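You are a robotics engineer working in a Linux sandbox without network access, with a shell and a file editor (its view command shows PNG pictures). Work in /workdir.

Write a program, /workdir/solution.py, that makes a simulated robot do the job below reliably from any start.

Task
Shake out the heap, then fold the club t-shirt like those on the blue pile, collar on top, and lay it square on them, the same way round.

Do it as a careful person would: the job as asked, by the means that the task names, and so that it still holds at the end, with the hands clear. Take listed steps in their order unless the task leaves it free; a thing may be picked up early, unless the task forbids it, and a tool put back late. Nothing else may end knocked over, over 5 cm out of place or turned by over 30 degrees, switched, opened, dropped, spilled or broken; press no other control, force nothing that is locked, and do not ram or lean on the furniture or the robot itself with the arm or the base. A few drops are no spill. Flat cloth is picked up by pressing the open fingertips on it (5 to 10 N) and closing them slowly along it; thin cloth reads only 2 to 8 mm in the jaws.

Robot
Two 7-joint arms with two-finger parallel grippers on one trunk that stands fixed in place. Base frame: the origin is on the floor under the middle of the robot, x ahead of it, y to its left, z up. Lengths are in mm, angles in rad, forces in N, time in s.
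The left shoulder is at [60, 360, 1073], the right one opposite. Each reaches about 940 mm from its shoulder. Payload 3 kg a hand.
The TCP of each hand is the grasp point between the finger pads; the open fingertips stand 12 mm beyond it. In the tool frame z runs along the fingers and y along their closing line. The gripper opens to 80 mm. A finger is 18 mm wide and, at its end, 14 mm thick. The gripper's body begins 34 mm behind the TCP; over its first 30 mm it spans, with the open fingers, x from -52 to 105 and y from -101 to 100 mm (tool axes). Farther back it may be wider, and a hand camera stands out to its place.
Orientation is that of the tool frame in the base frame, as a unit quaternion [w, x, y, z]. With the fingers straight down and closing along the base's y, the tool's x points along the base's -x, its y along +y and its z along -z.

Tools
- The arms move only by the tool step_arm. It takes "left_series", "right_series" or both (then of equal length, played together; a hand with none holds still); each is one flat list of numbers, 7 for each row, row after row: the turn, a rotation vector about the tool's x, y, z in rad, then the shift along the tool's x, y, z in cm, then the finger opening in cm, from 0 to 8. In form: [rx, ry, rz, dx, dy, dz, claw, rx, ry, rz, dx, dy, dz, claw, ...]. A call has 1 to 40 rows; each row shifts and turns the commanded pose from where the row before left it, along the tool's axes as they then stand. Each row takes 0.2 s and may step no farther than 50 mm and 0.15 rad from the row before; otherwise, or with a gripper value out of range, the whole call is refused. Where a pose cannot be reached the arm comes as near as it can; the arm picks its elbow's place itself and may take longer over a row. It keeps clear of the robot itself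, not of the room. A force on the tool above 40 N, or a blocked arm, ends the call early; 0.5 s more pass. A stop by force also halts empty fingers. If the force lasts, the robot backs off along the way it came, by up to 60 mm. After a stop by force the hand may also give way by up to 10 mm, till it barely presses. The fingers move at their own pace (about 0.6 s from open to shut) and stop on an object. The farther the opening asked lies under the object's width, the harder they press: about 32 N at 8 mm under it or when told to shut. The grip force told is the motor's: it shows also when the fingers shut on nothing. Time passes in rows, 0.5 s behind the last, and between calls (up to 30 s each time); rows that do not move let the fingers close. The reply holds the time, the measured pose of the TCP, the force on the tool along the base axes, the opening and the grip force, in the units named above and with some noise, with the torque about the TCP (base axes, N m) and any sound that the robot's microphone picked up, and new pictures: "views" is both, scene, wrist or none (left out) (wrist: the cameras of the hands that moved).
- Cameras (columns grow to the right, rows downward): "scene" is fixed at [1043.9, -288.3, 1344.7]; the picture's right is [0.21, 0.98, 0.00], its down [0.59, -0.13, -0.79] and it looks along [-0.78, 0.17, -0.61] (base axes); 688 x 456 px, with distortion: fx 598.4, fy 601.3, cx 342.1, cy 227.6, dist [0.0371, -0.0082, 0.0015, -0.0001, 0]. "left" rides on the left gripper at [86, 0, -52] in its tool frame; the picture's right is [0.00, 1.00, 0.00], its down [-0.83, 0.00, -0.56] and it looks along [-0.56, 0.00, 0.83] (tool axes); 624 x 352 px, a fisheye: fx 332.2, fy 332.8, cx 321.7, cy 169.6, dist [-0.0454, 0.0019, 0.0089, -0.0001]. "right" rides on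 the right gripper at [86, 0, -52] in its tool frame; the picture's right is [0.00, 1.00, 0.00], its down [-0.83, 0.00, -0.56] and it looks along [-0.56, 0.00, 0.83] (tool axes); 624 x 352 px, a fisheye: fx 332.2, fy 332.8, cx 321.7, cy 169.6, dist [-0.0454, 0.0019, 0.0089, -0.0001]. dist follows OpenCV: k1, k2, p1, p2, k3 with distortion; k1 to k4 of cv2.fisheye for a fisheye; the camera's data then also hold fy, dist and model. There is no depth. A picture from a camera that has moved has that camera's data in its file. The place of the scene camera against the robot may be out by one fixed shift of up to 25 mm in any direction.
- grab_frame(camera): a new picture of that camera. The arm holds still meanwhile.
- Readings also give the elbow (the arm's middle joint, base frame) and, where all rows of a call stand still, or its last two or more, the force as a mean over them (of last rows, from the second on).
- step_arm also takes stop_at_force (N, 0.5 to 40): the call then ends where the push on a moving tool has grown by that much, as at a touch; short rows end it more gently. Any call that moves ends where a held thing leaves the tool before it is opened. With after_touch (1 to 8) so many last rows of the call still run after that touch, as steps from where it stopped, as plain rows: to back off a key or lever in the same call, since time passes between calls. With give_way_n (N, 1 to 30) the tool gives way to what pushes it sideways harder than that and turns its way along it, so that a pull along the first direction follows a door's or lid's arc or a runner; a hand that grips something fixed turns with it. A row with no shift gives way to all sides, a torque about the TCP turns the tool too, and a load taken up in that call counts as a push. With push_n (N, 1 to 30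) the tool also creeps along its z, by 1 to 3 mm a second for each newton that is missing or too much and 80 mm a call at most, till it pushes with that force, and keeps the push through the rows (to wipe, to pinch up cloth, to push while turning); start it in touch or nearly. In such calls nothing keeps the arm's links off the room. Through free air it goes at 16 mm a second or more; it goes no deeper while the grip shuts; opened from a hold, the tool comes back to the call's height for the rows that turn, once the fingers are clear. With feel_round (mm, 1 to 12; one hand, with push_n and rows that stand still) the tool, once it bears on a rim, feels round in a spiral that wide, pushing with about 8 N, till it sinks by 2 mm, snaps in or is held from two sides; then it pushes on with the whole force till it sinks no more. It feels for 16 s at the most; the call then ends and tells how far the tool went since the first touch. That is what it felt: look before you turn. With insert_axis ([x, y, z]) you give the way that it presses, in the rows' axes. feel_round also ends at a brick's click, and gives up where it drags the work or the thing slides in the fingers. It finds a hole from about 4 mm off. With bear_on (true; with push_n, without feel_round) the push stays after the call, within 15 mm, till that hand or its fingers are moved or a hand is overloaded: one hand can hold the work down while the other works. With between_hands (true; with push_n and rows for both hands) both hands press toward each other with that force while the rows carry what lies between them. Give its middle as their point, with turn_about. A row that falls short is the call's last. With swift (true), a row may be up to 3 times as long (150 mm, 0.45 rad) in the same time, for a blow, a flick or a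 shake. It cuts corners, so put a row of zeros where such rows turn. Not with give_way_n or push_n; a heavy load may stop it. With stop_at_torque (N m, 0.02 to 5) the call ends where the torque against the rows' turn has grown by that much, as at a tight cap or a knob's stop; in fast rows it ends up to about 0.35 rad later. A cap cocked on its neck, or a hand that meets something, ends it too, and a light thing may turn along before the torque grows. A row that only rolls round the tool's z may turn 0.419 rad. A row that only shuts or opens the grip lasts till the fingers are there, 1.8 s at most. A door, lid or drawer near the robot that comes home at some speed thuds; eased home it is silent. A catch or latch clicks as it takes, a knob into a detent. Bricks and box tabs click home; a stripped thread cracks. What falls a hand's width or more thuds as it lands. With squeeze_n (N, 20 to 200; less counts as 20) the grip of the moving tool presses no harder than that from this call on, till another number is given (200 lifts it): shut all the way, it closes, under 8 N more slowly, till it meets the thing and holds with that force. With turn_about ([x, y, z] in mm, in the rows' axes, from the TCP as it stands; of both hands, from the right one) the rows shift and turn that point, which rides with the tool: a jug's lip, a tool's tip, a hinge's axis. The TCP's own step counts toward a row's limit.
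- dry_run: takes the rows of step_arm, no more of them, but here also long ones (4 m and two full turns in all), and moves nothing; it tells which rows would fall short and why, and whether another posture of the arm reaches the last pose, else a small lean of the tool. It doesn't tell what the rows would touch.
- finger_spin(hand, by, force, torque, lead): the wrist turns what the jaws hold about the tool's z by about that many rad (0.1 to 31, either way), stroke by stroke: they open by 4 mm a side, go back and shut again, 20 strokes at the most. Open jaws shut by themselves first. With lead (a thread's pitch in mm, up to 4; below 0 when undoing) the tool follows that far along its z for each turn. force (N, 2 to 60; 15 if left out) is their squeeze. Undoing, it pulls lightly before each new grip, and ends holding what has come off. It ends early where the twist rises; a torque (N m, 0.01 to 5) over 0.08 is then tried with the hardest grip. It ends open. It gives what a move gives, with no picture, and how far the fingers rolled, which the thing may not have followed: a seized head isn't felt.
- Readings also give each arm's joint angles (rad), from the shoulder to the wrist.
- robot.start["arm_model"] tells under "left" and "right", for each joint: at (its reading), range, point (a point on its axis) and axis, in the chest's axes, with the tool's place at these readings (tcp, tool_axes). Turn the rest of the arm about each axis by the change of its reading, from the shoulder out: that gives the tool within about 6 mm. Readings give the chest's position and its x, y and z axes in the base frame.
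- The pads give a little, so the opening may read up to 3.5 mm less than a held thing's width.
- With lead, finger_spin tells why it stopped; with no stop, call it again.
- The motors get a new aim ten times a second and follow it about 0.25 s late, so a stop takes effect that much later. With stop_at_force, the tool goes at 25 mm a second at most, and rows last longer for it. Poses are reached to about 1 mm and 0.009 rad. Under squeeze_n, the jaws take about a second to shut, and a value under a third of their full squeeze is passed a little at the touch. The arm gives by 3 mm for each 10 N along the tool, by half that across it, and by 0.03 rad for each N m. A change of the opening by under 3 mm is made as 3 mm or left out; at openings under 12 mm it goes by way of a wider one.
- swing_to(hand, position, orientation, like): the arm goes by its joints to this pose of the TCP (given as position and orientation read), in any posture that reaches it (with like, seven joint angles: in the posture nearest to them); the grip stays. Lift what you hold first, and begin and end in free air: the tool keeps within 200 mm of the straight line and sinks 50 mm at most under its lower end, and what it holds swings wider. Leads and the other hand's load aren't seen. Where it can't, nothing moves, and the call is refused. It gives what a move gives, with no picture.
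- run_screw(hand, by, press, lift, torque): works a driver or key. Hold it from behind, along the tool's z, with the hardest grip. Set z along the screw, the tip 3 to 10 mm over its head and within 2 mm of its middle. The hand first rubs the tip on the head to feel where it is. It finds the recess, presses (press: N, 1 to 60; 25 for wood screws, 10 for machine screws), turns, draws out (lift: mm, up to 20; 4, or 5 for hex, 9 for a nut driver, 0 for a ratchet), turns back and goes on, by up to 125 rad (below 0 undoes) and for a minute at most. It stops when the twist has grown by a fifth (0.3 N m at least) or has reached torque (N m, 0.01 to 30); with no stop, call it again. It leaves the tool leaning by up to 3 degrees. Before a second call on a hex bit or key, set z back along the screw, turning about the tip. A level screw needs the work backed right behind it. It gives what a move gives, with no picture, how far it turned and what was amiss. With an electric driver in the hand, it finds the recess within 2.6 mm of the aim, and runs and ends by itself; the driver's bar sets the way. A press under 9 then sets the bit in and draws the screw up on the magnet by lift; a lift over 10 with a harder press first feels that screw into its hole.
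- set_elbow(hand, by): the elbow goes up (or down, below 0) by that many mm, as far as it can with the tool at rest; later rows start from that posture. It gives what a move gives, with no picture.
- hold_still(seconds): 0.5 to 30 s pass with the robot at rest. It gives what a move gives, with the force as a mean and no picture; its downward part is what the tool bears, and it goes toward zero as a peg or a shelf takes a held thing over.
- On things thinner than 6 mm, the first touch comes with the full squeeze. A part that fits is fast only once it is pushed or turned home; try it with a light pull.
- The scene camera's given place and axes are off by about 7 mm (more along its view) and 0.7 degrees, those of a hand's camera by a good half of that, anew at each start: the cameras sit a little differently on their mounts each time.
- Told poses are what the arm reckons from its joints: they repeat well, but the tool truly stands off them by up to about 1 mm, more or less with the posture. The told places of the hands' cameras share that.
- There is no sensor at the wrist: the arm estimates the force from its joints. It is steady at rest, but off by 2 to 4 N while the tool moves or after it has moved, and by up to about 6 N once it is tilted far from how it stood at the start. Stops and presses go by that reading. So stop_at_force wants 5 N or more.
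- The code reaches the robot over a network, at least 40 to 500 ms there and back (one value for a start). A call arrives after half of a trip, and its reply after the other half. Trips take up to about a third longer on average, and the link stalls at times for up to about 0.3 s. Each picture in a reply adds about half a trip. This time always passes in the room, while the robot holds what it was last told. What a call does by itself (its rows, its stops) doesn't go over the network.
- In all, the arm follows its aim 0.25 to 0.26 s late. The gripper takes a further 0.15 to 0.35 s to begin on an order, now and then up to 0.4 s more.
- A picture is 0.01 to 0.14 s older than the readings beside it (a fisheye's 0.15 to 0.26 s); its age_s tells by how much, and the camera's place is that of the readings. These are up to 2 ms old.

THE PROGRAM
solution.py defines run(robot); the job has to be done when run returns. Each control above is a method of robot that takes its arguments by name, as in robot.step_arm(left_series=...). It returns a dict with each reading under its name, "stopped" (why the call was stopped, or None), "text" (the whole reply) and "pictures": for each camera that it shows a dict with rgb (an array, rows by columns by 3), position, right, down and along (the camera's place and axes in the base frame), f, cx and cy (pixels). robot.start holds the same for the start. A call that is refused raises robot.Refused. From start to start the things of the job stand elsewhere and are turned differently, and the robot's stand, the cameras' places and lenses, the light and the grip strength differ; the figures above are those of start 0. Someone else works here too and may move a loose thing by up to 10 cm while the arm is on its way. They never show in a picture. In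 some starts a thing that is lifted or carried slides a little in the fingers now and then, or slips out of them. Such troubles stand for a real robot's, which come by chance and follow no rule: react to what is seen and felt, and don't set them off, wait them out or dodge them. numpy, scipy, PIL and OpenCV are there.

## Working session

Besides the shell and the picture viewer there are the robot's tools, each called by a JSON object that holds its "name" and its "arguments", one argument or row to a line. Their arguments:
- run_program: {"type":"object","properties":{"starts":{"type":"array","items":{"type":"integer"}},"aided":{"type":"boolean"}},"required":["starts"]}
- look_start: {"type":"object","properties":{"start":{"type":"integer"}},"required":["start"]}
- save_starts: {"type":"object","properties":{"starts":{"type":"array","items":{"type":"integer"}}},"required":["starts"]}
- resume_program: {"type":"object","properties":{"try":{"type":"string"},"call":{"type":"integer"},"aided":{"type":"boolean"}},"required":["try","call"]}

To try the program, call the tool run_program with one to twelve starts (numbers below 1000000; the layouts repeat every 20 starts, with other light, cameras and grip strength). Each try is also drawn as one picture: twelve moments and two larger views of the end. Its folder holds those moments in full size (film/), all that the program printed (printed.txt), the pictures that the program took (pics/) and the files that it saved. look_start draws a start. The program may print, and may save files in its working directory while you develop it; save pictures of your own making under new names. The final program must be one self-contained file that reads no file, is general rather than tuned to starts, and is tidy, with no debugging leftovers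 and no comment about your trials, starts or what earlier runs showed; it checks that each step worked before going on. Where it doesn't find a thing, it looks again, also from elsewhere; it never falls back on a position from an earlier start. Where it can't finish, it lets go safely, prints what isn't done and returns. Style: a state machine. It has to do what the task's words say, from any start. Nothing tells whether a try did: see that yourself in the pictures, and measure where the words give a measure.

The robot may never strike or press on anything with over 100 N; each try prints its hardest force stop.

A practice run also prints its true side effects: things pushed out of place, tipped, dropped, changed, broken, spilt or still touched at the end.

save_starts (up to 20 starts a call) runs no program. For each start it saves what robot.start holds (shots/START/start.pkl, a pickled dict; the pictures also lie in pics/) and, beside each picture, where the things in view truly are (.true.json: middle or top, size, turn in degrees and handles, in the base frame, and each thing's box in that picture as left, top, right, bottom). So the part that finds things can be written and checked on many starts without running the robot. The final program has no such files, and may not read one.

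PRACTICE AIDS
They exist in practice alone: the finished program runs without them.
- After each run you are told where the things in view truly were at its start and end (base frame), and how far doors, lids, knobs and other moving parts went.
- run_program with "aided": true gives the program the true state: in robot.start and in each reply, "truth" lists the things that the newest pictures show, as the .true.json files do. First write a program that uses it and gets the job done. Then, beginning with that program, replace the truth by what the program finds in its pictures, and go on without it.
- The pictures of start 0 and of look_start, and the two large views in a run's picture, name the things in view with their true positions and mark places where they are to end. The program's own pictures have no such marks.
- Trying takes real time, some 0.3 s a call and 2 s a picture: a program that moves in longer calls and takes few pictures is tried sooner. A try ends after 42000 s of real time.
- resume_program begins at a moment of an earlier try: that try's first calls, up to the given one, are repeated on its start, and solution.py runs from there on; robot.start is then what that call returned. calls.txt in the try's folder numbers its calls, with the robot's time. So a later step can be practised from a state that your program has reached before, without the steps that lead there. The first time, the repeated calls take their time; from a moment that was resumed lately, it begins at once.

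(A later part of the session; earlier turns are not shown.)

View /workdir/view/a.png

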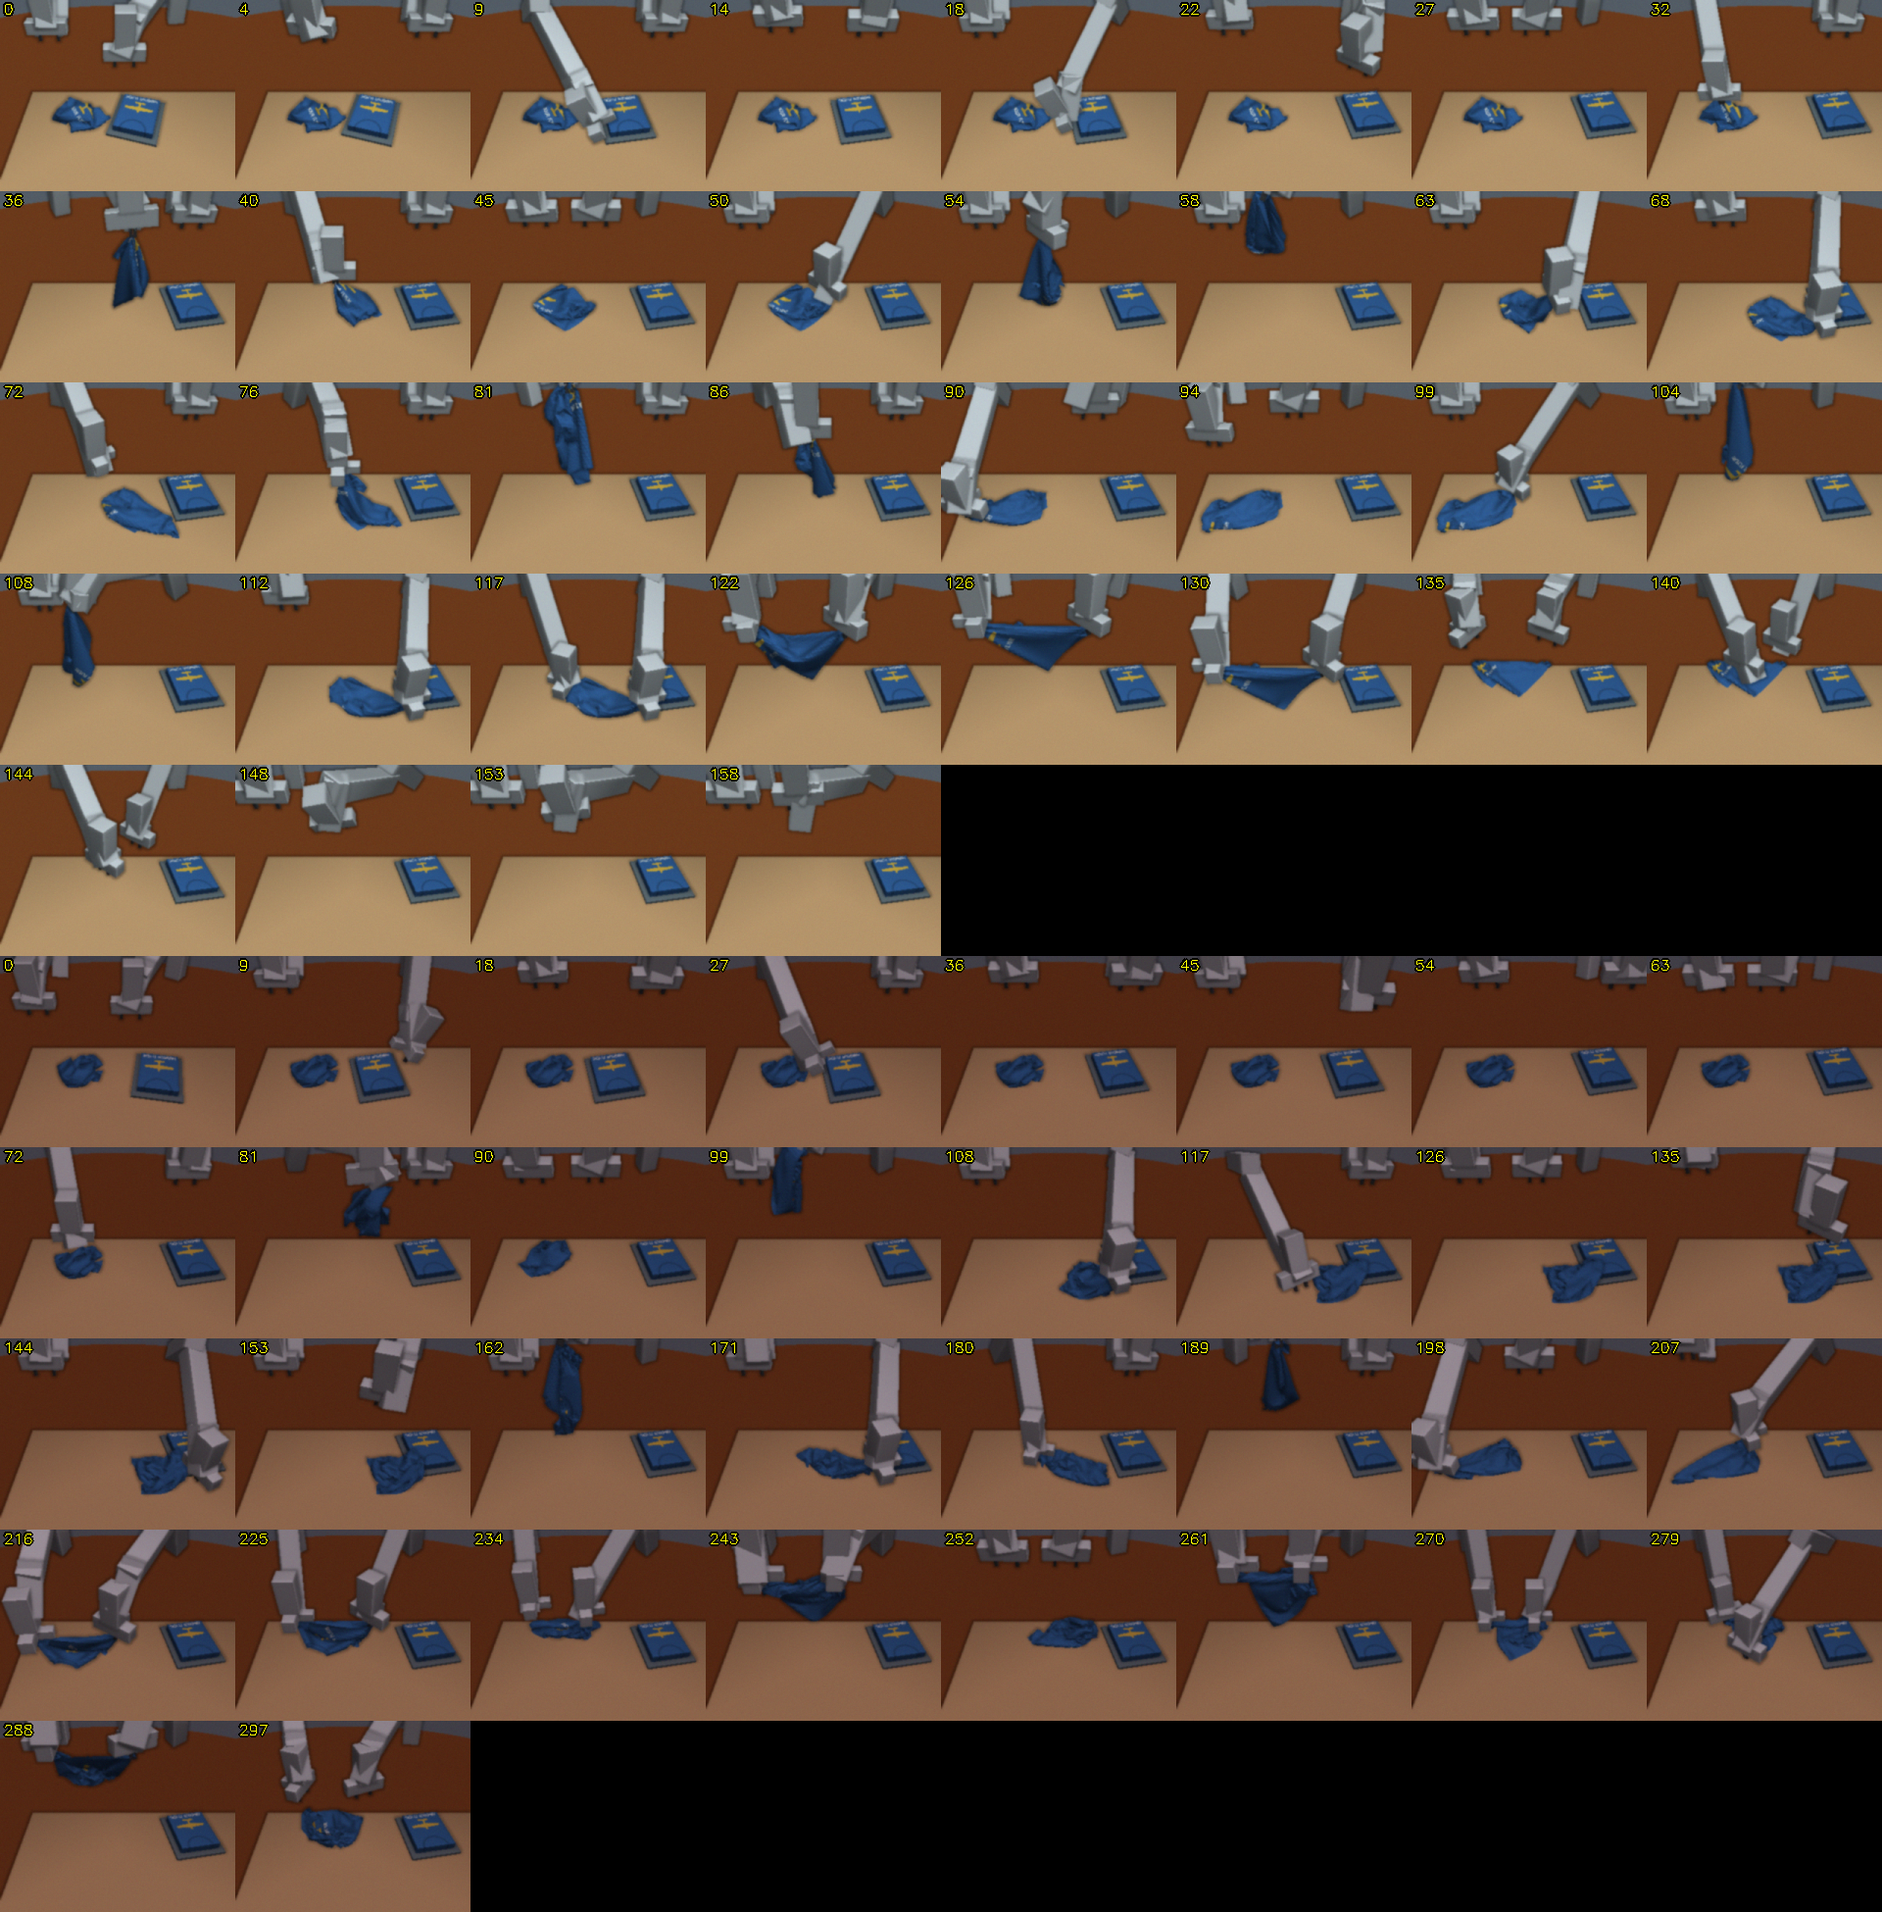

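```bash
cd /workdir; sed -n '9,52p' f1.txt | cut -c1-150; echo; sed -n '1,22p' f2.txt | cut -c1-150;  sed -n '40,56p' f2.txt | cut -c1-150
```

```text
== clear_table -> shake_out  t24 r14
 #6 look n9 27+1.2 l[539,30,1212]e1 g80.0 q0.1,1.7 r[540,-231,1213]e1 g80.0 q0.0,1.6 
  own [[533,-268,758],[585,-160,742],[614,-165,756],[487,-292,747],[639,-143,758]] None
 #7 shake_out n13 32+1.8 l[399,370,1119]e1 g80.0 q-0.1,1.3 r[633,-219,872]e1 g2.0 q-0.0,0.7 
 #8 shake_out n11 35+0.9 r[630,59,1240]e1 g2.0 q-0.1,1.4 
 #9 shake n9 37+0.8 r[630,60,1241]e1 g2.0 q-0.0,1.4 
 #10 look n33 45+1.6 l[538,31,1212]e1 g80.0 q0.1,1.7 r[540,-230,1212]e1 g80.0 q0.0,1.6 
  own [[742,-67,741],[643,-33,765],[647,-4,782],[453,-123,741],[574,-105,759]] None
== shake_out -> hang_from_tip  t45 r33
 #11 pinch n19 52+2.4 l[619,15,774]e1 g6.3 q-0.1,0.6 r[400,-370,1120]e1 g80.0 q-0.1,1.3 
 #12 hang_from n14 55+0.8 l[630,-110,1370]e0 g6.3 q-0.1,1.1 
 #13 shake n9 58+0.9 l[630,-110,1370]e0 g6.3 q-0.0,1.1 
   !! arms close call 14 t=59.2 row 5 11
 #14 hang_from n27 64+0.9 l[799,245,834]e1 g6.3 q0.0,0.9 
== hang_from_tip -> stretch_ends  t64 r48
 #15 look n7 66+0.9 r[540,-181,1213]e1 g80.0 q0.1,1.6 
  own [[761,154,743],[777,176,806],[657,-26,761],[651,18,741],[653,-25,752]] None
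== stretch_ends -> hang_from_tip  t66 r51
 #16 pinch n31 75+2.2 l[399,370,1120]e1 g40.0 q-0.0,1.3 r[654,-72,774]e1 g4.9 q0.6,0.7 
 #17 hang_from n18 79+0.9 r[630,-70,1370]e0 g4.9 q0.1,1.6 
 #18 shake n9 82+0.9 r[631,-71,1371]e2 g4.9 q0.1,1.6 
 #19 hang_from n27 88+0.9 r[801,-426,836]e1 g4.9 q0.2,0.9 
== hang_from_tip -> stretch_ends  t88 r65
 #20 look n10 91+0.9 l[539,0,1212]e1 g80.0 q0.0,1.7 
  own [[657,-113,741],[746,-90,752],[659,-374,771],[753,-289,765],[761,-393,824]] None
== stretch_ends -> hang_from_tip  t91 r68
 #21 pinch n27 99+2.2 l[603,-90,774]e1 g2.8 q-0.1,0.7 r[400,-370,1120]e1 g40.0 q-0.1,1.3 
 #22 hang_from n14 103+0.9 l[630,-110,1369]e1 g2.8 q-0.1,1.1 
 #23 shake n9 105+0.9 l[630,-110,1369]e1 g2.8 q-0.0,1.1 
   !! arms close call 24 t=106.6 row 5 11
 #24 hang_from n27 112+0.9 l[800,245,835]e0 g2.8 q0.0,0.9 
== hang_from_tip -> stretch_ends  t112 r79
 #25 look n7 114+0.8 r[540,-180,1213]e1 g80.0 q0.1,1.6 
  own [[741,181,756],[781,187,756],[706,-119,747],[645,-27,744],[619,-82,749]] None
 #26 pinch n14 118+1.7 l[800,245,835]e1 g2.8 q0.0,0.9 r[626,-115,775]e1 g5.3 q-0.1,0.5 
 #27 hang n9 121+0.8 l[639,84,1129]e1 g2.8 q0.0,1.3 r[640,-305,1130]e1 g5.3 q-0.0,1.2 
 #28 hang n7 124+1.8 l[640,138,1129]e47 g2.8 q0.0,1.3 r[640,-358,1131]e48 g5.3 q-0.0,1.2 in row 5 (left hand): the force on the tool changed by as muc
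 #29 shake n10 127+0.8 l[639,128,1130]e1 g2.8 q0.0,1.3 r[641,-348,1131]e1 g5.3 q-0.0,1.2 
 #30 lay_out n23 132+0.9 l[461,128,762]e1 g2.8 q-0.0,0.2 r[460,-348,761]e1 g5.3 q-0.0,0.1 
== stretch_ends -> spread  t132 r93
 #31 look n16 137+1.4 l[539,30,1213]e1 g80.0 q0.1,1.7 r[540,-230,1213]e0 g80.0 q0.1,1.6 
  own [[554,40,741],[513,47,743],[416,-178,693],[603,-206,741],[405,-289,745]] None
  fit [560.  22. 232.] up share 0.46
 #32 pinch n15 142+1.8 l[443,105,774]e1 g2.4 q-0.0,0.2 r[647,-68,774]e1 g0.0 q-0.1,0.6 

/workdir/dev.py:1066: RuntimeWarning: invalid value encountered in cast
  def _r(e): return str([np.round(x).astype(int).tolist() if isinstance(x, (float, np.floating, np.ndarray)) else {k[0]: np.round(v).astype(int).tolis
 #1 look n8 2+0.7 l[550,150,1213]e1 g80.0 q0.1,1.7 r[510,-190,1213]e1 g80.0 q0.1,1.6 
  board [656. 214. -11.] [([654.0, 214.0], -9)]
 #2 push n26 9+1.4 l[561,269,831]e1 g80.0 q1.0,0.5 r[400,-370,1120]e0 g80.0 q0.0,1.3 
 #3 look n17 13+1.0 l[566,124,1213]e1 g80.0 q0.1,1.7 r[509,-189,1212]e1 g80.0 q0.1,1.6 
 #4 look n2 15+1.2 l[565,124,1213]e0 g80.0 q0.1,1.7 r[509,-190,1212]e1 g80.0 q0.1,1.6 
 #5 look n5 17+1.3 l[565,274,1213]e0 g80.0 q0.0,1.7 r[509,-190,1213]e1 g80.0 q0.1,1.6 
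 #6 look n7 20+1.3 l[565,5,1213]e1 g80.0 q0.1,1.7 r[510,-296,1213]e0 g80.0 q0.0,1.6 
 #7 look n5 22+1.3 l[648,136,1212]e0 g80.0 q0.1,1.8 r[510,-190,1212]e0 g80.0 q0.1,1.6 
  board [659. 127.  10.] [([651.0, 131.0], 11)]
 #8 push n32 30+1.4 l[400,371,1120]e1 g80.0 q-0.1,1.3 r[653,158,830]e1 g80.0 q0.5,0.8 
 #9 look n15 34+1.0 l[535,316,1213]e1 g80.0 q0.0,1.6 r[510,-190,1213]e0 g80.0 q0.1,1.6 
 #10 look n2 36+1.3 l[535,317,1213]e1 g80.0 q0.0,1.6 r[510,-190,1213]e1 g80.0 q0.1,1.6 
 #11 look n5 38+1.2 l[534,466,1213]e0 g80.0 q-0.1,1.6 r[510,-190,1212]e1 g80.0 q0.1,1.6 
 #12 look n7 41+1.3 l[534,196,1213]e0 g80.0 q0.1,1.6 r[509,-190,1213]e1 g80.0 q0.1,1.6 
 #13 look n4 43+1.3 l[614,317,1213]e0 g80.0 q0.0,1.7 r[510,-190,1213]e0 g80.0 q0.1,1.6 
  board [628. 303.  10.] [([620.0, 307.0], 10)]
 #14 push n27 50+1.4 l[636,252,831]e1 g80.0 q-0.5,0.9 r[400,-370,1120]e0 g80.0 q-0.1,1.3 
 #15 look n14 53+1.0 l[519,410,1213]e1 g80.0 q-0.0,1.6 r[510,-190,1212]e0 g80.0 q0.1,1.6 
 #16 look n2 55+1.2 l[519,410,1212]e0 g80.0 q-0.0,1.6 r[509,-190,1212]e0 g80.0 q0.1,1.6 
 #17 look n4 57+1.3 l[518,519,1213]e1 g80.0 q-0.1,1.6 r[510,-190,1212]e0 g80.0 q0.1,1.6 
 #28 shake n9 102+0.9 l[630,-110,1370]e1 g12.2 q-0.0,1.1 
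   !! arms close call 29 t=103.0 row 5 11
 #29 hang_from n27 108+1.0 l[800,245,835]e0 g12.2 q0.0,0.9 
== hang_from_tip -> stretch_ends  t108 r63
 #30 look n7 110+0.9 r[539,-180,1212]e0 g80.0 q0.1,1.6 
  own [[799,239,871],[794,1,757],[708,92,755],[804,263,837],[763,242,793]] None
== stretch_ends -> hang_from_tip  t110 r65
 #31 pinch n30 119+2.4 l[400,370,1120]e1 g40.0 q-0.0,1.3 r[792,33,777]e1 g0.0 q-0.1,0.4 
Trying again: the cloth is not in the fingers
 #32 recover n3 121+1.5 l[400,370,1210]e1 g40.0 q-0.0,1.5 r[791,32,867]e0 g40.0 q-0.1,0.5 
 #33 look n12 124+0.9 l[540,30,1213]e0 g80.0 q0.1,1.7 r[539,-230,1212]e0 g80.0 q0.0,1.6 
  own [[697,310,843],[864,108,741],[719,93,749],[704,360,800],[728,287,751]] None
  fit [871. 292. 184.] down share 0.27
== spread -> begin_again [-9223372036854775808,0,None,None] t124 r73
== begin_again -> hang_from_tip  t124 r73
   !! hand body hits left t=129.7 [791. 403. 761.]
 #34 pinch n23 131+2.6 l[791,404,774]e0 g0.0 q-0.1,0.8 r[400,-370,1120]e0 g80.0 q-0.1,1.3 
```

```bash
cd /workdir; ls; wc -l core.py tools/*.py sim/*.py
```

```text
batch
core.py
dev.py
f1.txt
f2.txt
fruns
lab
meter.txt
pics
runs
shots
sim
solution.py
start0
tools
view
  1046 core.py
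    12 tools/ed.py
    33 tools/geo.py
    93 tools/lib.py
     6 tools/meter.py
    15 tools/mont.py
    36 tools/tail.py
    10 tools/top.py
    19 tools/tops.py
   234 sim/cloth.py
   213 sim/fake.py
   197 sim/jit.py
    34 sim/kin.py
    10 sim/run.py
  1958 total
```

```bash
cd /workdir; sed -n 1,520p core.py
```

```text
"""Shakes out a t-shirt, folds it like those on the pile and lays it on them.

The pile's board is slid aside to free the table. The shirt is hung from its lowest corners, then
shaken and laid out by pairs of corners until it lies open, crosswise and face up. Lifted on the
line of one side fold, it folds there by its own weight and is laid face down. The other side is
folded over. The strip is lifted by its shoulders and laid on the pile hem first, there and back,
which folds it in half with the collar on top. The board is slid back.
Lengths are in mm, angles in degrees.
"""
import cv2
import numpy as np
from scipy.ndimage import map_coordinates
from scipy.optimize import least_squares
from scipy.spatial.transform import Rotation

HANDS = ('left', 'right')
SIDE = {'left': 1, 'right': -1}
OTHER = {'left': 'right', 'right': 'left'}
SHOULDER = {h: np.array([60., 360. * SIDE[h], 1073.]) for h in HANDS}
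DOWN = np.diag([-1., 1., -1.])          # fingers straight down, closing along y
CAMERA = np.array([86., 0., -52.])      # a hand's camera in its tool frame
WRIST_NEAREST, WRIST_FARTHEST = 350, 690
WRIST_ROOM = 244                        # least distance between the two wrists
PINCH_REACH = 835
ONE_CORNER = 5.6                        # a thicker hold has more than one corner in it

TABLE, BOARD_TOP, PILE_TOP = 740., 755., 796.
TABLE_NEAR, TABLE_RIGHT, TABLE_LEFT = 420., -520., 730.
BOARD_SIZE, FOLDED_SIZE = (300., 260.), (244., 215.)
BOARD_ASIDE = (580., 400., 0.)
LAMP_ZONE = (660., 470.)                # the fingers keep out of the table's far left part
FOLD = FOLDED_SIZE[1] / 2               # from the shirt's middle line to a side fold
HEM_FOLD = FOLD - 10                    # the hem end is folded narrower, to lie hidden
LAY_X, LAY_Y = 460., -110.              # where the middle between the hands ends as they lay out
BEND = 14.                              # cloth that the bend of the first side fold takes up
SLACK = {'left': 14., 'right': 36.}     # cloth that a side fold takes up at the hem and at the sleeve

# Half of the shirt's outline: (from the hem towards the collar, from the middle line).
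HEM, ARMPIT, CUFF, SLEEVE, SEAM, NECK, NAPE = (np.array(p, float) for p in (
    (0, 180), (282, 180), (248, 207), (350, 268), (422, 152), (465, 54), (447, 0)))
OPEN_HALF = np.array([HEM, ARMPIT, CUFF, SLEEVE, SEAM, NECK, NAPE])
FOLDED_HALF = np.array([(0, HEM_FOLD), (232, FOLD), (442, FOLD), NECK, NAPE])
OPEN_AREA = 176600.
EMBLEM = np.array([305., 0.])

# Ways to hold the shirt: the left hand's part, the right hand's, 1 if both are on one side of
# the shirt, how far it then hangs down, and a cost: the lower, the better it comes to lie.
HOLDS = (('hem', 'shoulder', 1, 425, 0), ('hem', 'sleeve', 1, 460, 30), ('hem', 'hem', -1, 445, 45),
         ('shoulder', 'shoulder', -1, 405, 55), ('shoulder', 'hem', 1, 425, 75), ('sleeve', 'hem', 1, 460, 95))

CELL = 2.
GX, GY = np.meshgrid(np.arange(300, 1100, CELL), np.arange(-620, 820, CELL), indexing='ij')
GRID = np.stack([GX, GY], -1)
ON_TABLE = (GX > TABLE_NEAR - 25) & (GY > TABLE_RIGHT) & (GY < TABLE_LEFT)


class Lost(Exception):
    """A move went wrong, or the cloth is not in a hand that should hold it."""


class Stuck(Exception):
    """The job cannot go on."""


# ---------------------------------------------------------------- geometry

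def V(*values):
    return np.array(values, float)


def norm(v):
    return np.linalg.norm(v, axis=-1)


def unit(v):
    return np.asarray(v, float) / (norm(v) + 1e-9)


def at(p, z):
    return V(p[0], p[1], z)


def heading(v):
    return np.degrees(np.arctan2(v[1], v[0]))


def towards(angle):
    return V(np.cos(np.radians(angle)), np.sin(np.radians(angle)))


def wrap(angle, middle=0., period=360.):
    return (angle - middle + period / 2) % period - period / 2 + middle


def turn(axis, angle):
    return cv2.Rodrigues(V(*axis) * np.radians(angle))[0]


def rotvec(R):
    return Rotation.from_matrix(R).as_rotvec()


def turned(angle, vectors):
    return np.asarray(vectors, float) @ turn([0, 0, 1], angle)[:2, :2].T


def to_table(pose, points):
    """Points given in the frame of pose = (x, y, heading), as places on the table."""
    return pose[:2] + turned(pose[2], points)


def to_local(pose, points):
    return turned(-pose[2], points - pose[:2])


def rectangle(size):
    return np.array([(1, 1), (-1, 1), (-1, -1), (1, -1)]) * V(*size) / 2


def outline(left, right):
    return np.vstack([left, right[-2::-1] * [1, -1]])


# ---------------------------------------------------------------- arms

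def tool(yaw, pitch=0.):
    """Fingers down, turned by yaw; with pitch above 0 they lean away from the camera's side."""
    return turn([0, 0, 1], yaw) @ turn([0, -1, 0], pitch) @ DOWN


def tipped(R, way, angle):
    """The tool R with its fingers leaning farther along a level way."""
    return turn([way[1], -way[0], 0], angle) @ R


def wrist(p, R):
    return p - 207 * R[:, 2]


def radial(hand, p):
    return unit(p[:2] - SHOULDER[hand][:2])


def stretch(hand, p):
    return norm(p[:2] - SHOULDER[hand][:2])


def too_far(hand, p, R):
    arm = wrist(p, R) - SHOULDER[hand]
    along = arm @ R[:, 2]
    return np.hypot(along, norm(arm - along * R[:, 2]) - 88) > WRIST_FARTHEST


def lean(hand, p, yaw):
    """Fingers down, leaning to or from the shoulder no more than the arm's reach demands."""
    R = tool(yaw)
    for _ in range(45):
        if too_far(hand, p, R):
            R = tipped(R, radial(hand, p), 2)
        elif norm(wrist(p, R) - SHOULDER[hand]) < WRIST_NEAREST:
            R = tipped(R, radial(hand, p), -2)
        else:
            break
    return R


def postures(places, yaws):
    """The tools for hands at places: as upright as their reach and each other allow. The hand
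    that is nearer to its shoulder gives way, the more so where the other arm passes over it."""
    tools = {h: lean(h, p, yaws[h]) for h, p in places.items()}
    if len(places) == 2:
        inward = {h: unit((places[OTHER[h]] - places[h])[:2]) for h in HANDS}
        ahead = {h: inward[h] @ radial(h, places[h]) for h in HANDS}
        ease = {h: max(ahead[h], 0.01) for h in HANDS}
        room = WRIST_ROOM + 28 * min(*ahead.values(), 0) ** 4
        for _ in range(40):
            if norm(np.subtract(*(wrist(places[h], tools[h]) for h in HANDS))) > room:
                break
            tools = {h: tipped(tools[h], inward[h], ease[h] / sum(ease.values())) for h in HANDS}
    return tools


def easy_yaw(hand, p):
    """The yaw from which the hand can turn about 150 degrees either way."""
    return heading(radial(hand, p)) - 46


class Arms:
    """Collects rows for both hands and plays them with step_arm."""

    def __init__(self, robot):
        self.robot, self.reply = robot, robot.start
        self.pose = {h: self.measured(h) for h in HANDS}
        self.yaw = {h: self.yaw_of(h) for h in HANDS}
        self.gap = {h: 80. for h in HANDS}
        self.rows = {h: [] for h in HANDS}

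    def measured(self, hand):
        w, x, y, z = self.reply[hand + '_orientation']
        return V(*self.reply[hand + '_position']), Rotation.from_quat([x, y, z, w]).as_matrix()

    def yaw_of(self, hand):
        p, R = self.pose[hand]
        return wrap(heading(R[:, 1]) - 90, easy_yaw(hand, p))

    def pos(self, hand):
        return self.pose[hand][0].copy()

    def span(self):
        return self.pos('left') - self.pos('right')

    def thickness(self, hand):
        return self.reply[hand + '_finger_gap']

    def holds(self, hand):
        return self.gap[hand] == 0 and self.thickness(hand) > 0.9

    def row(self, hand, p, R):
        p0, R0 = self.pose[hand]
        self.rows[hand].append([*rotvec(R0.T @ R), *(R0.T @ (p - p0) / 10), self.gap[hand] / 10])
        self.pose[hand] = p, R

    def wait(self, hands, rows=0):
        """The hands stand still until all collected rows have run, and for some rows more."""
        end = max(map(len, self.rows.values())) + rows
        for h in hands:
            while len(self.rows[h]) < end:
                self.row(h, *self.pose[h])

    def grip(self, hands, gap):
        self.wait(hands)
        self.gap.update({h: gap for h in hands})
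        self.wait(hands, 1)

    def lines(self, goals, yaws, tools):
        """For each hand, seven poses on the straight way to its goal."""
        shares = np.linspace(0, 1, 7)
        places = {h: np.linspace(self.pos(h), V(*goal), 7) for h, goal in goals.items()}
        leans = [postures({h: places[h][k] for h in goals},
                          {h: self.yaw[h] + share * (yaws[h] - self.yaw[h]) for h in goals})
                 for k, share in enumerate(shares)]
        lines = {}
        for h in goals:
            first = rotvec(self.pose[h][1] @ leans[0][h].T)
            last = rotvec(tools[h] @ leans[-1][h].T) if h in tools else np.zeros(3)
            extra = Rotation.from_rotvec(np.linspace(first, last, 7))
            lines[h] = places[h], extra * Rotation.from_matrix([pair[h] for pair in leans])
        return lines

    def move(self, goals, yaws=(), tools=(), step=49., rows=1):
        """Straight moves of the hands in goals, which start and arrive together."""
        self.wait(goals)
        yaws = {**self.yaw, **dict(yaws)}
        lines = self.lines(goals, yaws, tools)
        turns = {h: (Rs[:-1].inv() * Rs[1:]).as_rotvec() for h, (_, Rs) in lines.items()}
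        costs = [np.maximum(norm(np.diff(lines[h][0], axis=0)) / step, norm(turns[h]) / 0.145) for h in goals]
        total = np.r_[0, np.cumsum(np.max(costs, axis=0) + 1e-9)]
        rows = max(rows, int(np.ceil(total[-1] - 1e-6)))
        for s in np.interp(np.linspace(0, total[-1], rows + 1)[1:], total, np.arange(7)):
            k = min(int(s), 5)
            for h, (places, Rs) in lines.items():
                R = Rs[k] * Rotation.from_rotvec(turns[h][k] * (s - k))
                self.row(h, places[k] + (places[k + 1] - places[k]) * (s - k), R.as_matrix())
        self.yaw = yaws

    def to(self, hand, p, yaw=None, R=None, **options):
        self.move({hand: p}, {} if yaw is None else {hand: yaw}, {} if R is None else {hand: R}, **options)

    def shift(self, hands, by, **options):
        self.move({h: self.pos(h) + by for h in hands}, tools={h: self.pose[h][1] for h in hands}, **options)

    def travel(self, goals, yaws, tools):
        """Moves empty hands. Where they start or end close together, they pass side by side."""
        for places, turned in (({h: self.pos(h) for h in goals}, self.yaw), (goals, yaws)):
            if len(goals) == 2 and norm(places['left'] - places['right']) < 255:
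                apart = 260 - (places['left'] - places['right'])[1]
                self.move({h: p + (0, SIDE[h] * apart / 2, 70) for h, p in places.items()}, turned)
        self.move(goals, yaws, tools)

    def unwind(self, hand, p, R):
        """If the wrist has turned over, or the hand is not at p, swings the arm to that pose."""
        if abs(self.reply[hand + '_joint angles'][4]) < 1.8 and norm(self.measured(hand)[0] - p) < 25:
            return False
        azimuth = np.radians(-heading(radial(hand, p)))
        x, y, z, w = Rotation.from_matrix(R).as_quat()
        try:
            self.reply = self.robot.swing_to(hand=hand, position=p.tolist(), orientation=[w, x, y, z],
                                             like=[azimuth, -0.2, 0., 1.9, 0., 1.6, azimuth])
        except self.robot.Refused:
            return False
        self.pose[hand] = self.measured(hand)
        self.yaw[hand] = self.yaw_of(hand)
        return True

    def play(self, views=None, **options):
        """Sends the collected rows; tells whether they all ran as planned."""
        moved = [h for h in HANDS if self.rows[h]]
        self.wait(moved)
        rows, self.rows = self.rows, {h: [] for h in HANDS}
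        count, ran = max(map(len, rows.values())), True
        for i in range(0, count, 40):
            series = {h + '_series': np.ravel(rows[h][i:i + 40]).tolist() for h in moved}
            if views and i + 40 >= count:
                series['views'] = views
            self.reply = self.robot.step_arm(**series, **options)
            if self.reply['stopped'] or 'meet the other arm' in self.reply['text']:
                ran = False
                break
        for h in moved:
            (p, R), (true_p, true_R) = self.pose[h], self.measured(h)
            off, askew = norm(true_p - p), norm(rotvec(true_R.T @ R)) > 0.015
            ran = ran and off < 60
            self.pose[h] = true_p if not ran or off > 6 else p, true_R if askew else R
            if askew:
                self.yaw[h] = self.yaw_of(h)
        return ran


# ---------------------------------------------------------------- vision

def project(camera, points):
    """Pixel coordinates of points in a hand's fisheye picture."""
    d = points - V(*camera['position'])
    x, y, z = (d @ V(*camera[axis]) for axis in ('right', 'down', 'along'))
    r = np.hypot(x, y) + 1e-9
    angle = np.arctan2(r, z)
    scale = angle * np.polyval([*camera['dist'][3::-1], 1], angle ** 2) / r
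    u, v = camera['f'] * x * scale + camera['cx'], camera['fy'] * y * scale + camera['cy']
    return (np.where(angle < 1.25, c, -1e4).astype(np.float32) for c in (u, v))


class PlanView:
    """What the hand cameras show on a level plane at height z, as masks over GRID. If the
    board's pose is given, what the pile on it hides is left out."""

    def __init__(self, cameras, z, board=None):
        views, votes = 0, 0
        for camera in cameras:
            u, v = project(camera, np.dstack([GX, GY, np.full_like(GX, z)]))
            rows, columns = camera['rgb'].shape[:2]
            aside = np.abs(u - camera['cx'])
            fingers = (v > 228) & (aside > 80) & (aside < 160 + 0.9 * (v - 228))
            seen = (u > 1) & (u < columns - 2) & (v > 1) & (v < rows - 2) & ~fingers & ON_TABLE
            if board is not None:
                foot, eye = to_table(board, rectangle(V(*FOLDED_SIZE) + 36)), V(*camera['position'])
                top = eye[:2] + (foot - eye[:2]) * (eye[2] - z) / (eye[2] - PILE_TOP)
                seen &= ~paint(cv2.convexHull(np.float32([*foot, *top]))[:, 0])
            picture = cv2.GaussianBlur(camera['rgb'], (0, 0), 0.7)
            r, g, b = cv2.split(cv2.remap(picture, u, v, cv2.INTER_LINEAR).astype(np.float32))
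            blueness = (b - r) / (b + r + 12)
            blueness -= np.percentile(blueness[seen], 35) if seen.any() else 0
            votes = votes + seen * np.array([blueness > 0.40, blueness > 0.17, blueness < -0.06])
            views = views + seen
        self.seen = views > 0
        self.blue, self.covered = (votes[:2] == views) & self.seen
        self.yellow = votes[2] > 0


def morph(mask, operation, size):
    return cv2.morphologyEx(mask.astype(np.uint8), operation, np.ones((size, size))) > 0


def largest(mask):
    """The largest connected part of a mask, with its holes filled."""
    mask = morph(morph(mask, cv2.MORPH_CLOSE, 3), cv2.MORPH_OPEN, 3).astype(np.uint8)
    contours = cv2.findContours(mask, cv2.RETR_EXTERNAL, cv2.CHAIN_APPROX_NONE)[0]
    return cv2.drawContours(np.zeros_like(mask), sorted(contours, key=cv2.contourArea)[-1:], -1, 1, -1) > 0


def paint(polygon):
    cells = (polygon - GRID[0, 0])[:, ::-1] / CELL
    return cv2.fillPoly(np.zeros(GX.shape, np.uint8), [np.int32(np.round(cells))], 1) > 0


def area(mask):
    return mask.sum() * CELL ** 2


def along_edges(polygon, spacing=6.):
    return np.vstack([np.linspace(p, q, int(norm(q - p) / spacing) + 1, endpoint=False)
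                      for p, q in zip(polygon, np.roll(polygon, -1, 0))])


def edge_distance(mask):
    """A function giving the distance of table places from the mask's edge, below 0 inside."""
    outside, inside = (cv2.distanceTransform(m.astype(np.uint8), cv2.DIST_L2, 5) for m in (~mask, mask))
    field = cv2.GaussianBlur(CELL * np.clip(outside - inside, -500, 500), (0, 0), 1).astype(float)
    return lambda p: map_coordinates(field, ((p - GRID[0, 0]) / CELL).T, order=1, mode='nearest')


def fit_outline(polygon, mask, headings):
    """The pose (x, y, heading) in which the polygon best matches the mask."""
    coarse, half, shrink = 4 * CELL, 48, 4
    small = cv2.resize(mask.astype(np.float32), None, fx=1 / shrink, fy=1 / shrink, interpolation=cv2.INTER_AREA)
    small, middle, best = np.pad(small, half), polygon.mean(0), (-np.inf, None)
    for angle in headings:
        corners = to_table(V(0, 0, angle), polygon - middle)
        inside = np.zeros((2 * half + 1,) * 2, np.float32)
        cv2.fillPoly(inside, [np.int32(np.round(corners[:, ::-1] / coarse + half))], 1)
        weights = 2 * inside - cv2.dilate(inside, np.ones((11, 11)))
        _, score, _, (column, row) = cv2.minMaxLoc(cv2.matchTemplate(small, weights, cv2.TM_CCORR))
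        if score > best[0]:
            place = GRID[0, 0] + coarse * V(row, column) + (coarse - CELL) / 2
            best = score, V(*to_table(V(*place, angle), -middle), angle)
    distance, points = edge_distance(mask), along_edges(polygon)
    points = points[to_table(best[1], points)[:, 0] > TABLE_NEAR]
    return least_squares(lambda pose: distance(to_table(pose, points)), best[1], loss='cauchy', f_scale=5.,
                         x_scale=[1, 1, 0.3], max_nfev=30).x


class Outline:
    """An outline as points along its edge, each with the way out of it."""

    def __init__(self, left, right):
        self.polygon = outline(left, right)
        points = along_edges(self.polygon)
        steps = np.roll(points, -1, 0) - points
        self.edge, self.outward = points + steps / 2, turned(90, steps / norm(steps)[:, None])


OPEN = Outline(OPEN_HALF, OPEN_HALF)


def trust(angle):
    """What each edge point of the open shirt counts. One that faces the robot may be a fold."""
    return np.interp(turned(angle, OPEN.outward)[:, 0], (-0.9, -0.6), (0.4, 1))


class Shirt:
    """The shirt as it lies on the table."""

    def __init__(self, mask, view):
        self.mask, self.points, self.distance = mask, GRID[mask], edge_distance(mask)
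        self.share = area(mask) / OPEN_AREA
        emblem = morph(mask, cv2.MORPH_ERODE, 9) & view.yellow
        self.face_up = area(emblem) > 250
        self.emblem = GRID[emblem].mean(0) if self.face_up else None

    def guesses(self):
        """Rough poses in which the open outline follows much of the edge and leaves out little."""
        coarse, half, middle, found = 3 * CELL, 54, V(220, 0), []
        small = cv2.resize(self.mask.astype(np.float32), None, fx=1 / 3, fy=1 / 3, interpolation=cv2.INTER_AREA)
        small = np.pad(small, half)
        for angle in range(0, 360, 5):
            def cells(points):
                return np.int32(np.round(turned(angle, points - middle) / coarse + half))

            weights = np.zeros((2 * half + 1,) * 2, np.float32)
            cv2.fillPoly(weights, [cells(OPEN.polygon)[:, ::-1]], 0.1)
            for side in (1, -1):
                np.add.at(weights, tuple(cells(OPEN.edge - side * 8 * OPEN.outward).T), side * trust(angle))
            _, score, _, (column, row) = cv2.minMaxLoc(cv2.matchTemplate(small, weights, cv2.TM_CCORR))
            found.append((score, V(*GRID[0, 0] + coarse * V(row, column) + CELL - turned(angle, middle), angle)))
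        peaks = [f for k, f in enumerate(found) if f[0] >= max(found[k - 1][0], found[(k + 1) % len(found)][0])]
        return [pose for _, pose in sorted(peaks, key=lambda f: -f[0])[:8]]

    def follows(self, pose, slack):
        """For each edge point of the open outline, whether the shirt's edge runs there (0 to 1)."""
        places, outward = to_table(pose, OPEN.edge), 6 * turned(pose[2], OPEN.outward)
        rise = self.distance(places + outward) - self.distance(places - outward)
        return np.clip(1.6 - np.abs(self.distance(places)) / slack, 0, 1) * np.clip((rise - 8.5) / 2, 0, 1)

    def locate(self):
        """The pose of the part that lies flat: the hem's middle and the way to the collar."""
        fits = []
        for pose in self.guesses():
            for slack in (14, 9):
                start, weights = pose, self.follows(pose, slack) * trust(pose[2])
                pose = least_squares(lambda p: np.r_[weights * self.distance(to_table(p, OPEN.edge)), 0.3 * (p - start)],
                                     start, loss='soft_l1', f_scale=3., max_nfev=10).x
            left_out = area(self.mask & ~paint(to_table(pose, OPEN.edge + 10 * OPEN.outward)))
            score = self.follows(pose, 9) @ trust(pose[2]) - left_out / 360
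            if self.face_up:
                score += np.interp(norm(to_local(pose, self.emblem) - EMBLEM), (30, 90), (33, 0))
            fits.append((score, pose))
        return max(fits, key=lambda fit: fit[0])[1]

    def misfit(self, pose, points):
        return np.abs(self.distance(to_table(pose, points))).max()

    def inside(self, p):
        """A place to pinch the edge at p, and the way into the cloth."""
        inward = unit(self.points[norm(self.points - p) < 45].mean(0) - p)
        return np.maximum(p + 20 * inward, (TABLE_NEAR + 22, -np.inf)), inward

    def outermost(self, direction, near=None):
        around = self.points
        if near is not None:
            distance = norm(around - near)
            around = around[distance < distance.min() + 50]
        depth = around @ unit(direction)
        return around[depth > depth.max() - 3].mean(0)

    def sharpest_corner(self, angles):
        corners = [self.inside(self.outermost(towards(angle))) for angle in angles]
        return min(corners, key=lambda corner: (norm(self.points - corner[0]) < 55).sum())

    def part(self, pose, name, side):
        """Where to pinch a hem corner, a sleeve or a shoulder, and by how much that is in doubt."""
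        point, outward = {'hem': (HEM, (-1, 1)), 'sleeve': (SLEEVE, (0.5, 1)), 'shoulder': (SEAM, None)}[name]
        point = point * (1, side)
        expected = to_table(pose, point)
        if outward:
            found = self.outermost(turned(pose[2], V(*outward) * (1, side)), expected)
        else:
            rim = self.points[self.distance(self.points) > -3]
            found = rim[np.argmin(norm(rim - expected))]
        clear = self.follows(pose, 16)[norm(OPEN.edge - point) < 50].mean()
        return self.inside(found)[0], 0.7 * norm(found - expected) + 25 * (1 - clear)

    def holds(self, pose):
        """All holds that the hands can take: (cost, doubt, kind of hold, {hand: place})."""
        parts = {(name, side): self.part(pose, name, side) for name in ('hem', 'sleeve', 'shoulder') for side in (1, -1)}
        for kind in HOLDS:
            for side in (1, -1):
                (left, doubt), (right, more) = parts[kind[0], side], parts[kind[1], side * kind[2]]
                places = {'left': left, 'right': right}
                ends_face_down = kind[:3:2] == ('hem', 1) and self.face_up == (side == 1)
                if can_take(places):
                    yield kind[4] + doubt + more + abs(swing_of(places)) / 10 + 20 * ends_face_down, doubt + more, kind, places
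```

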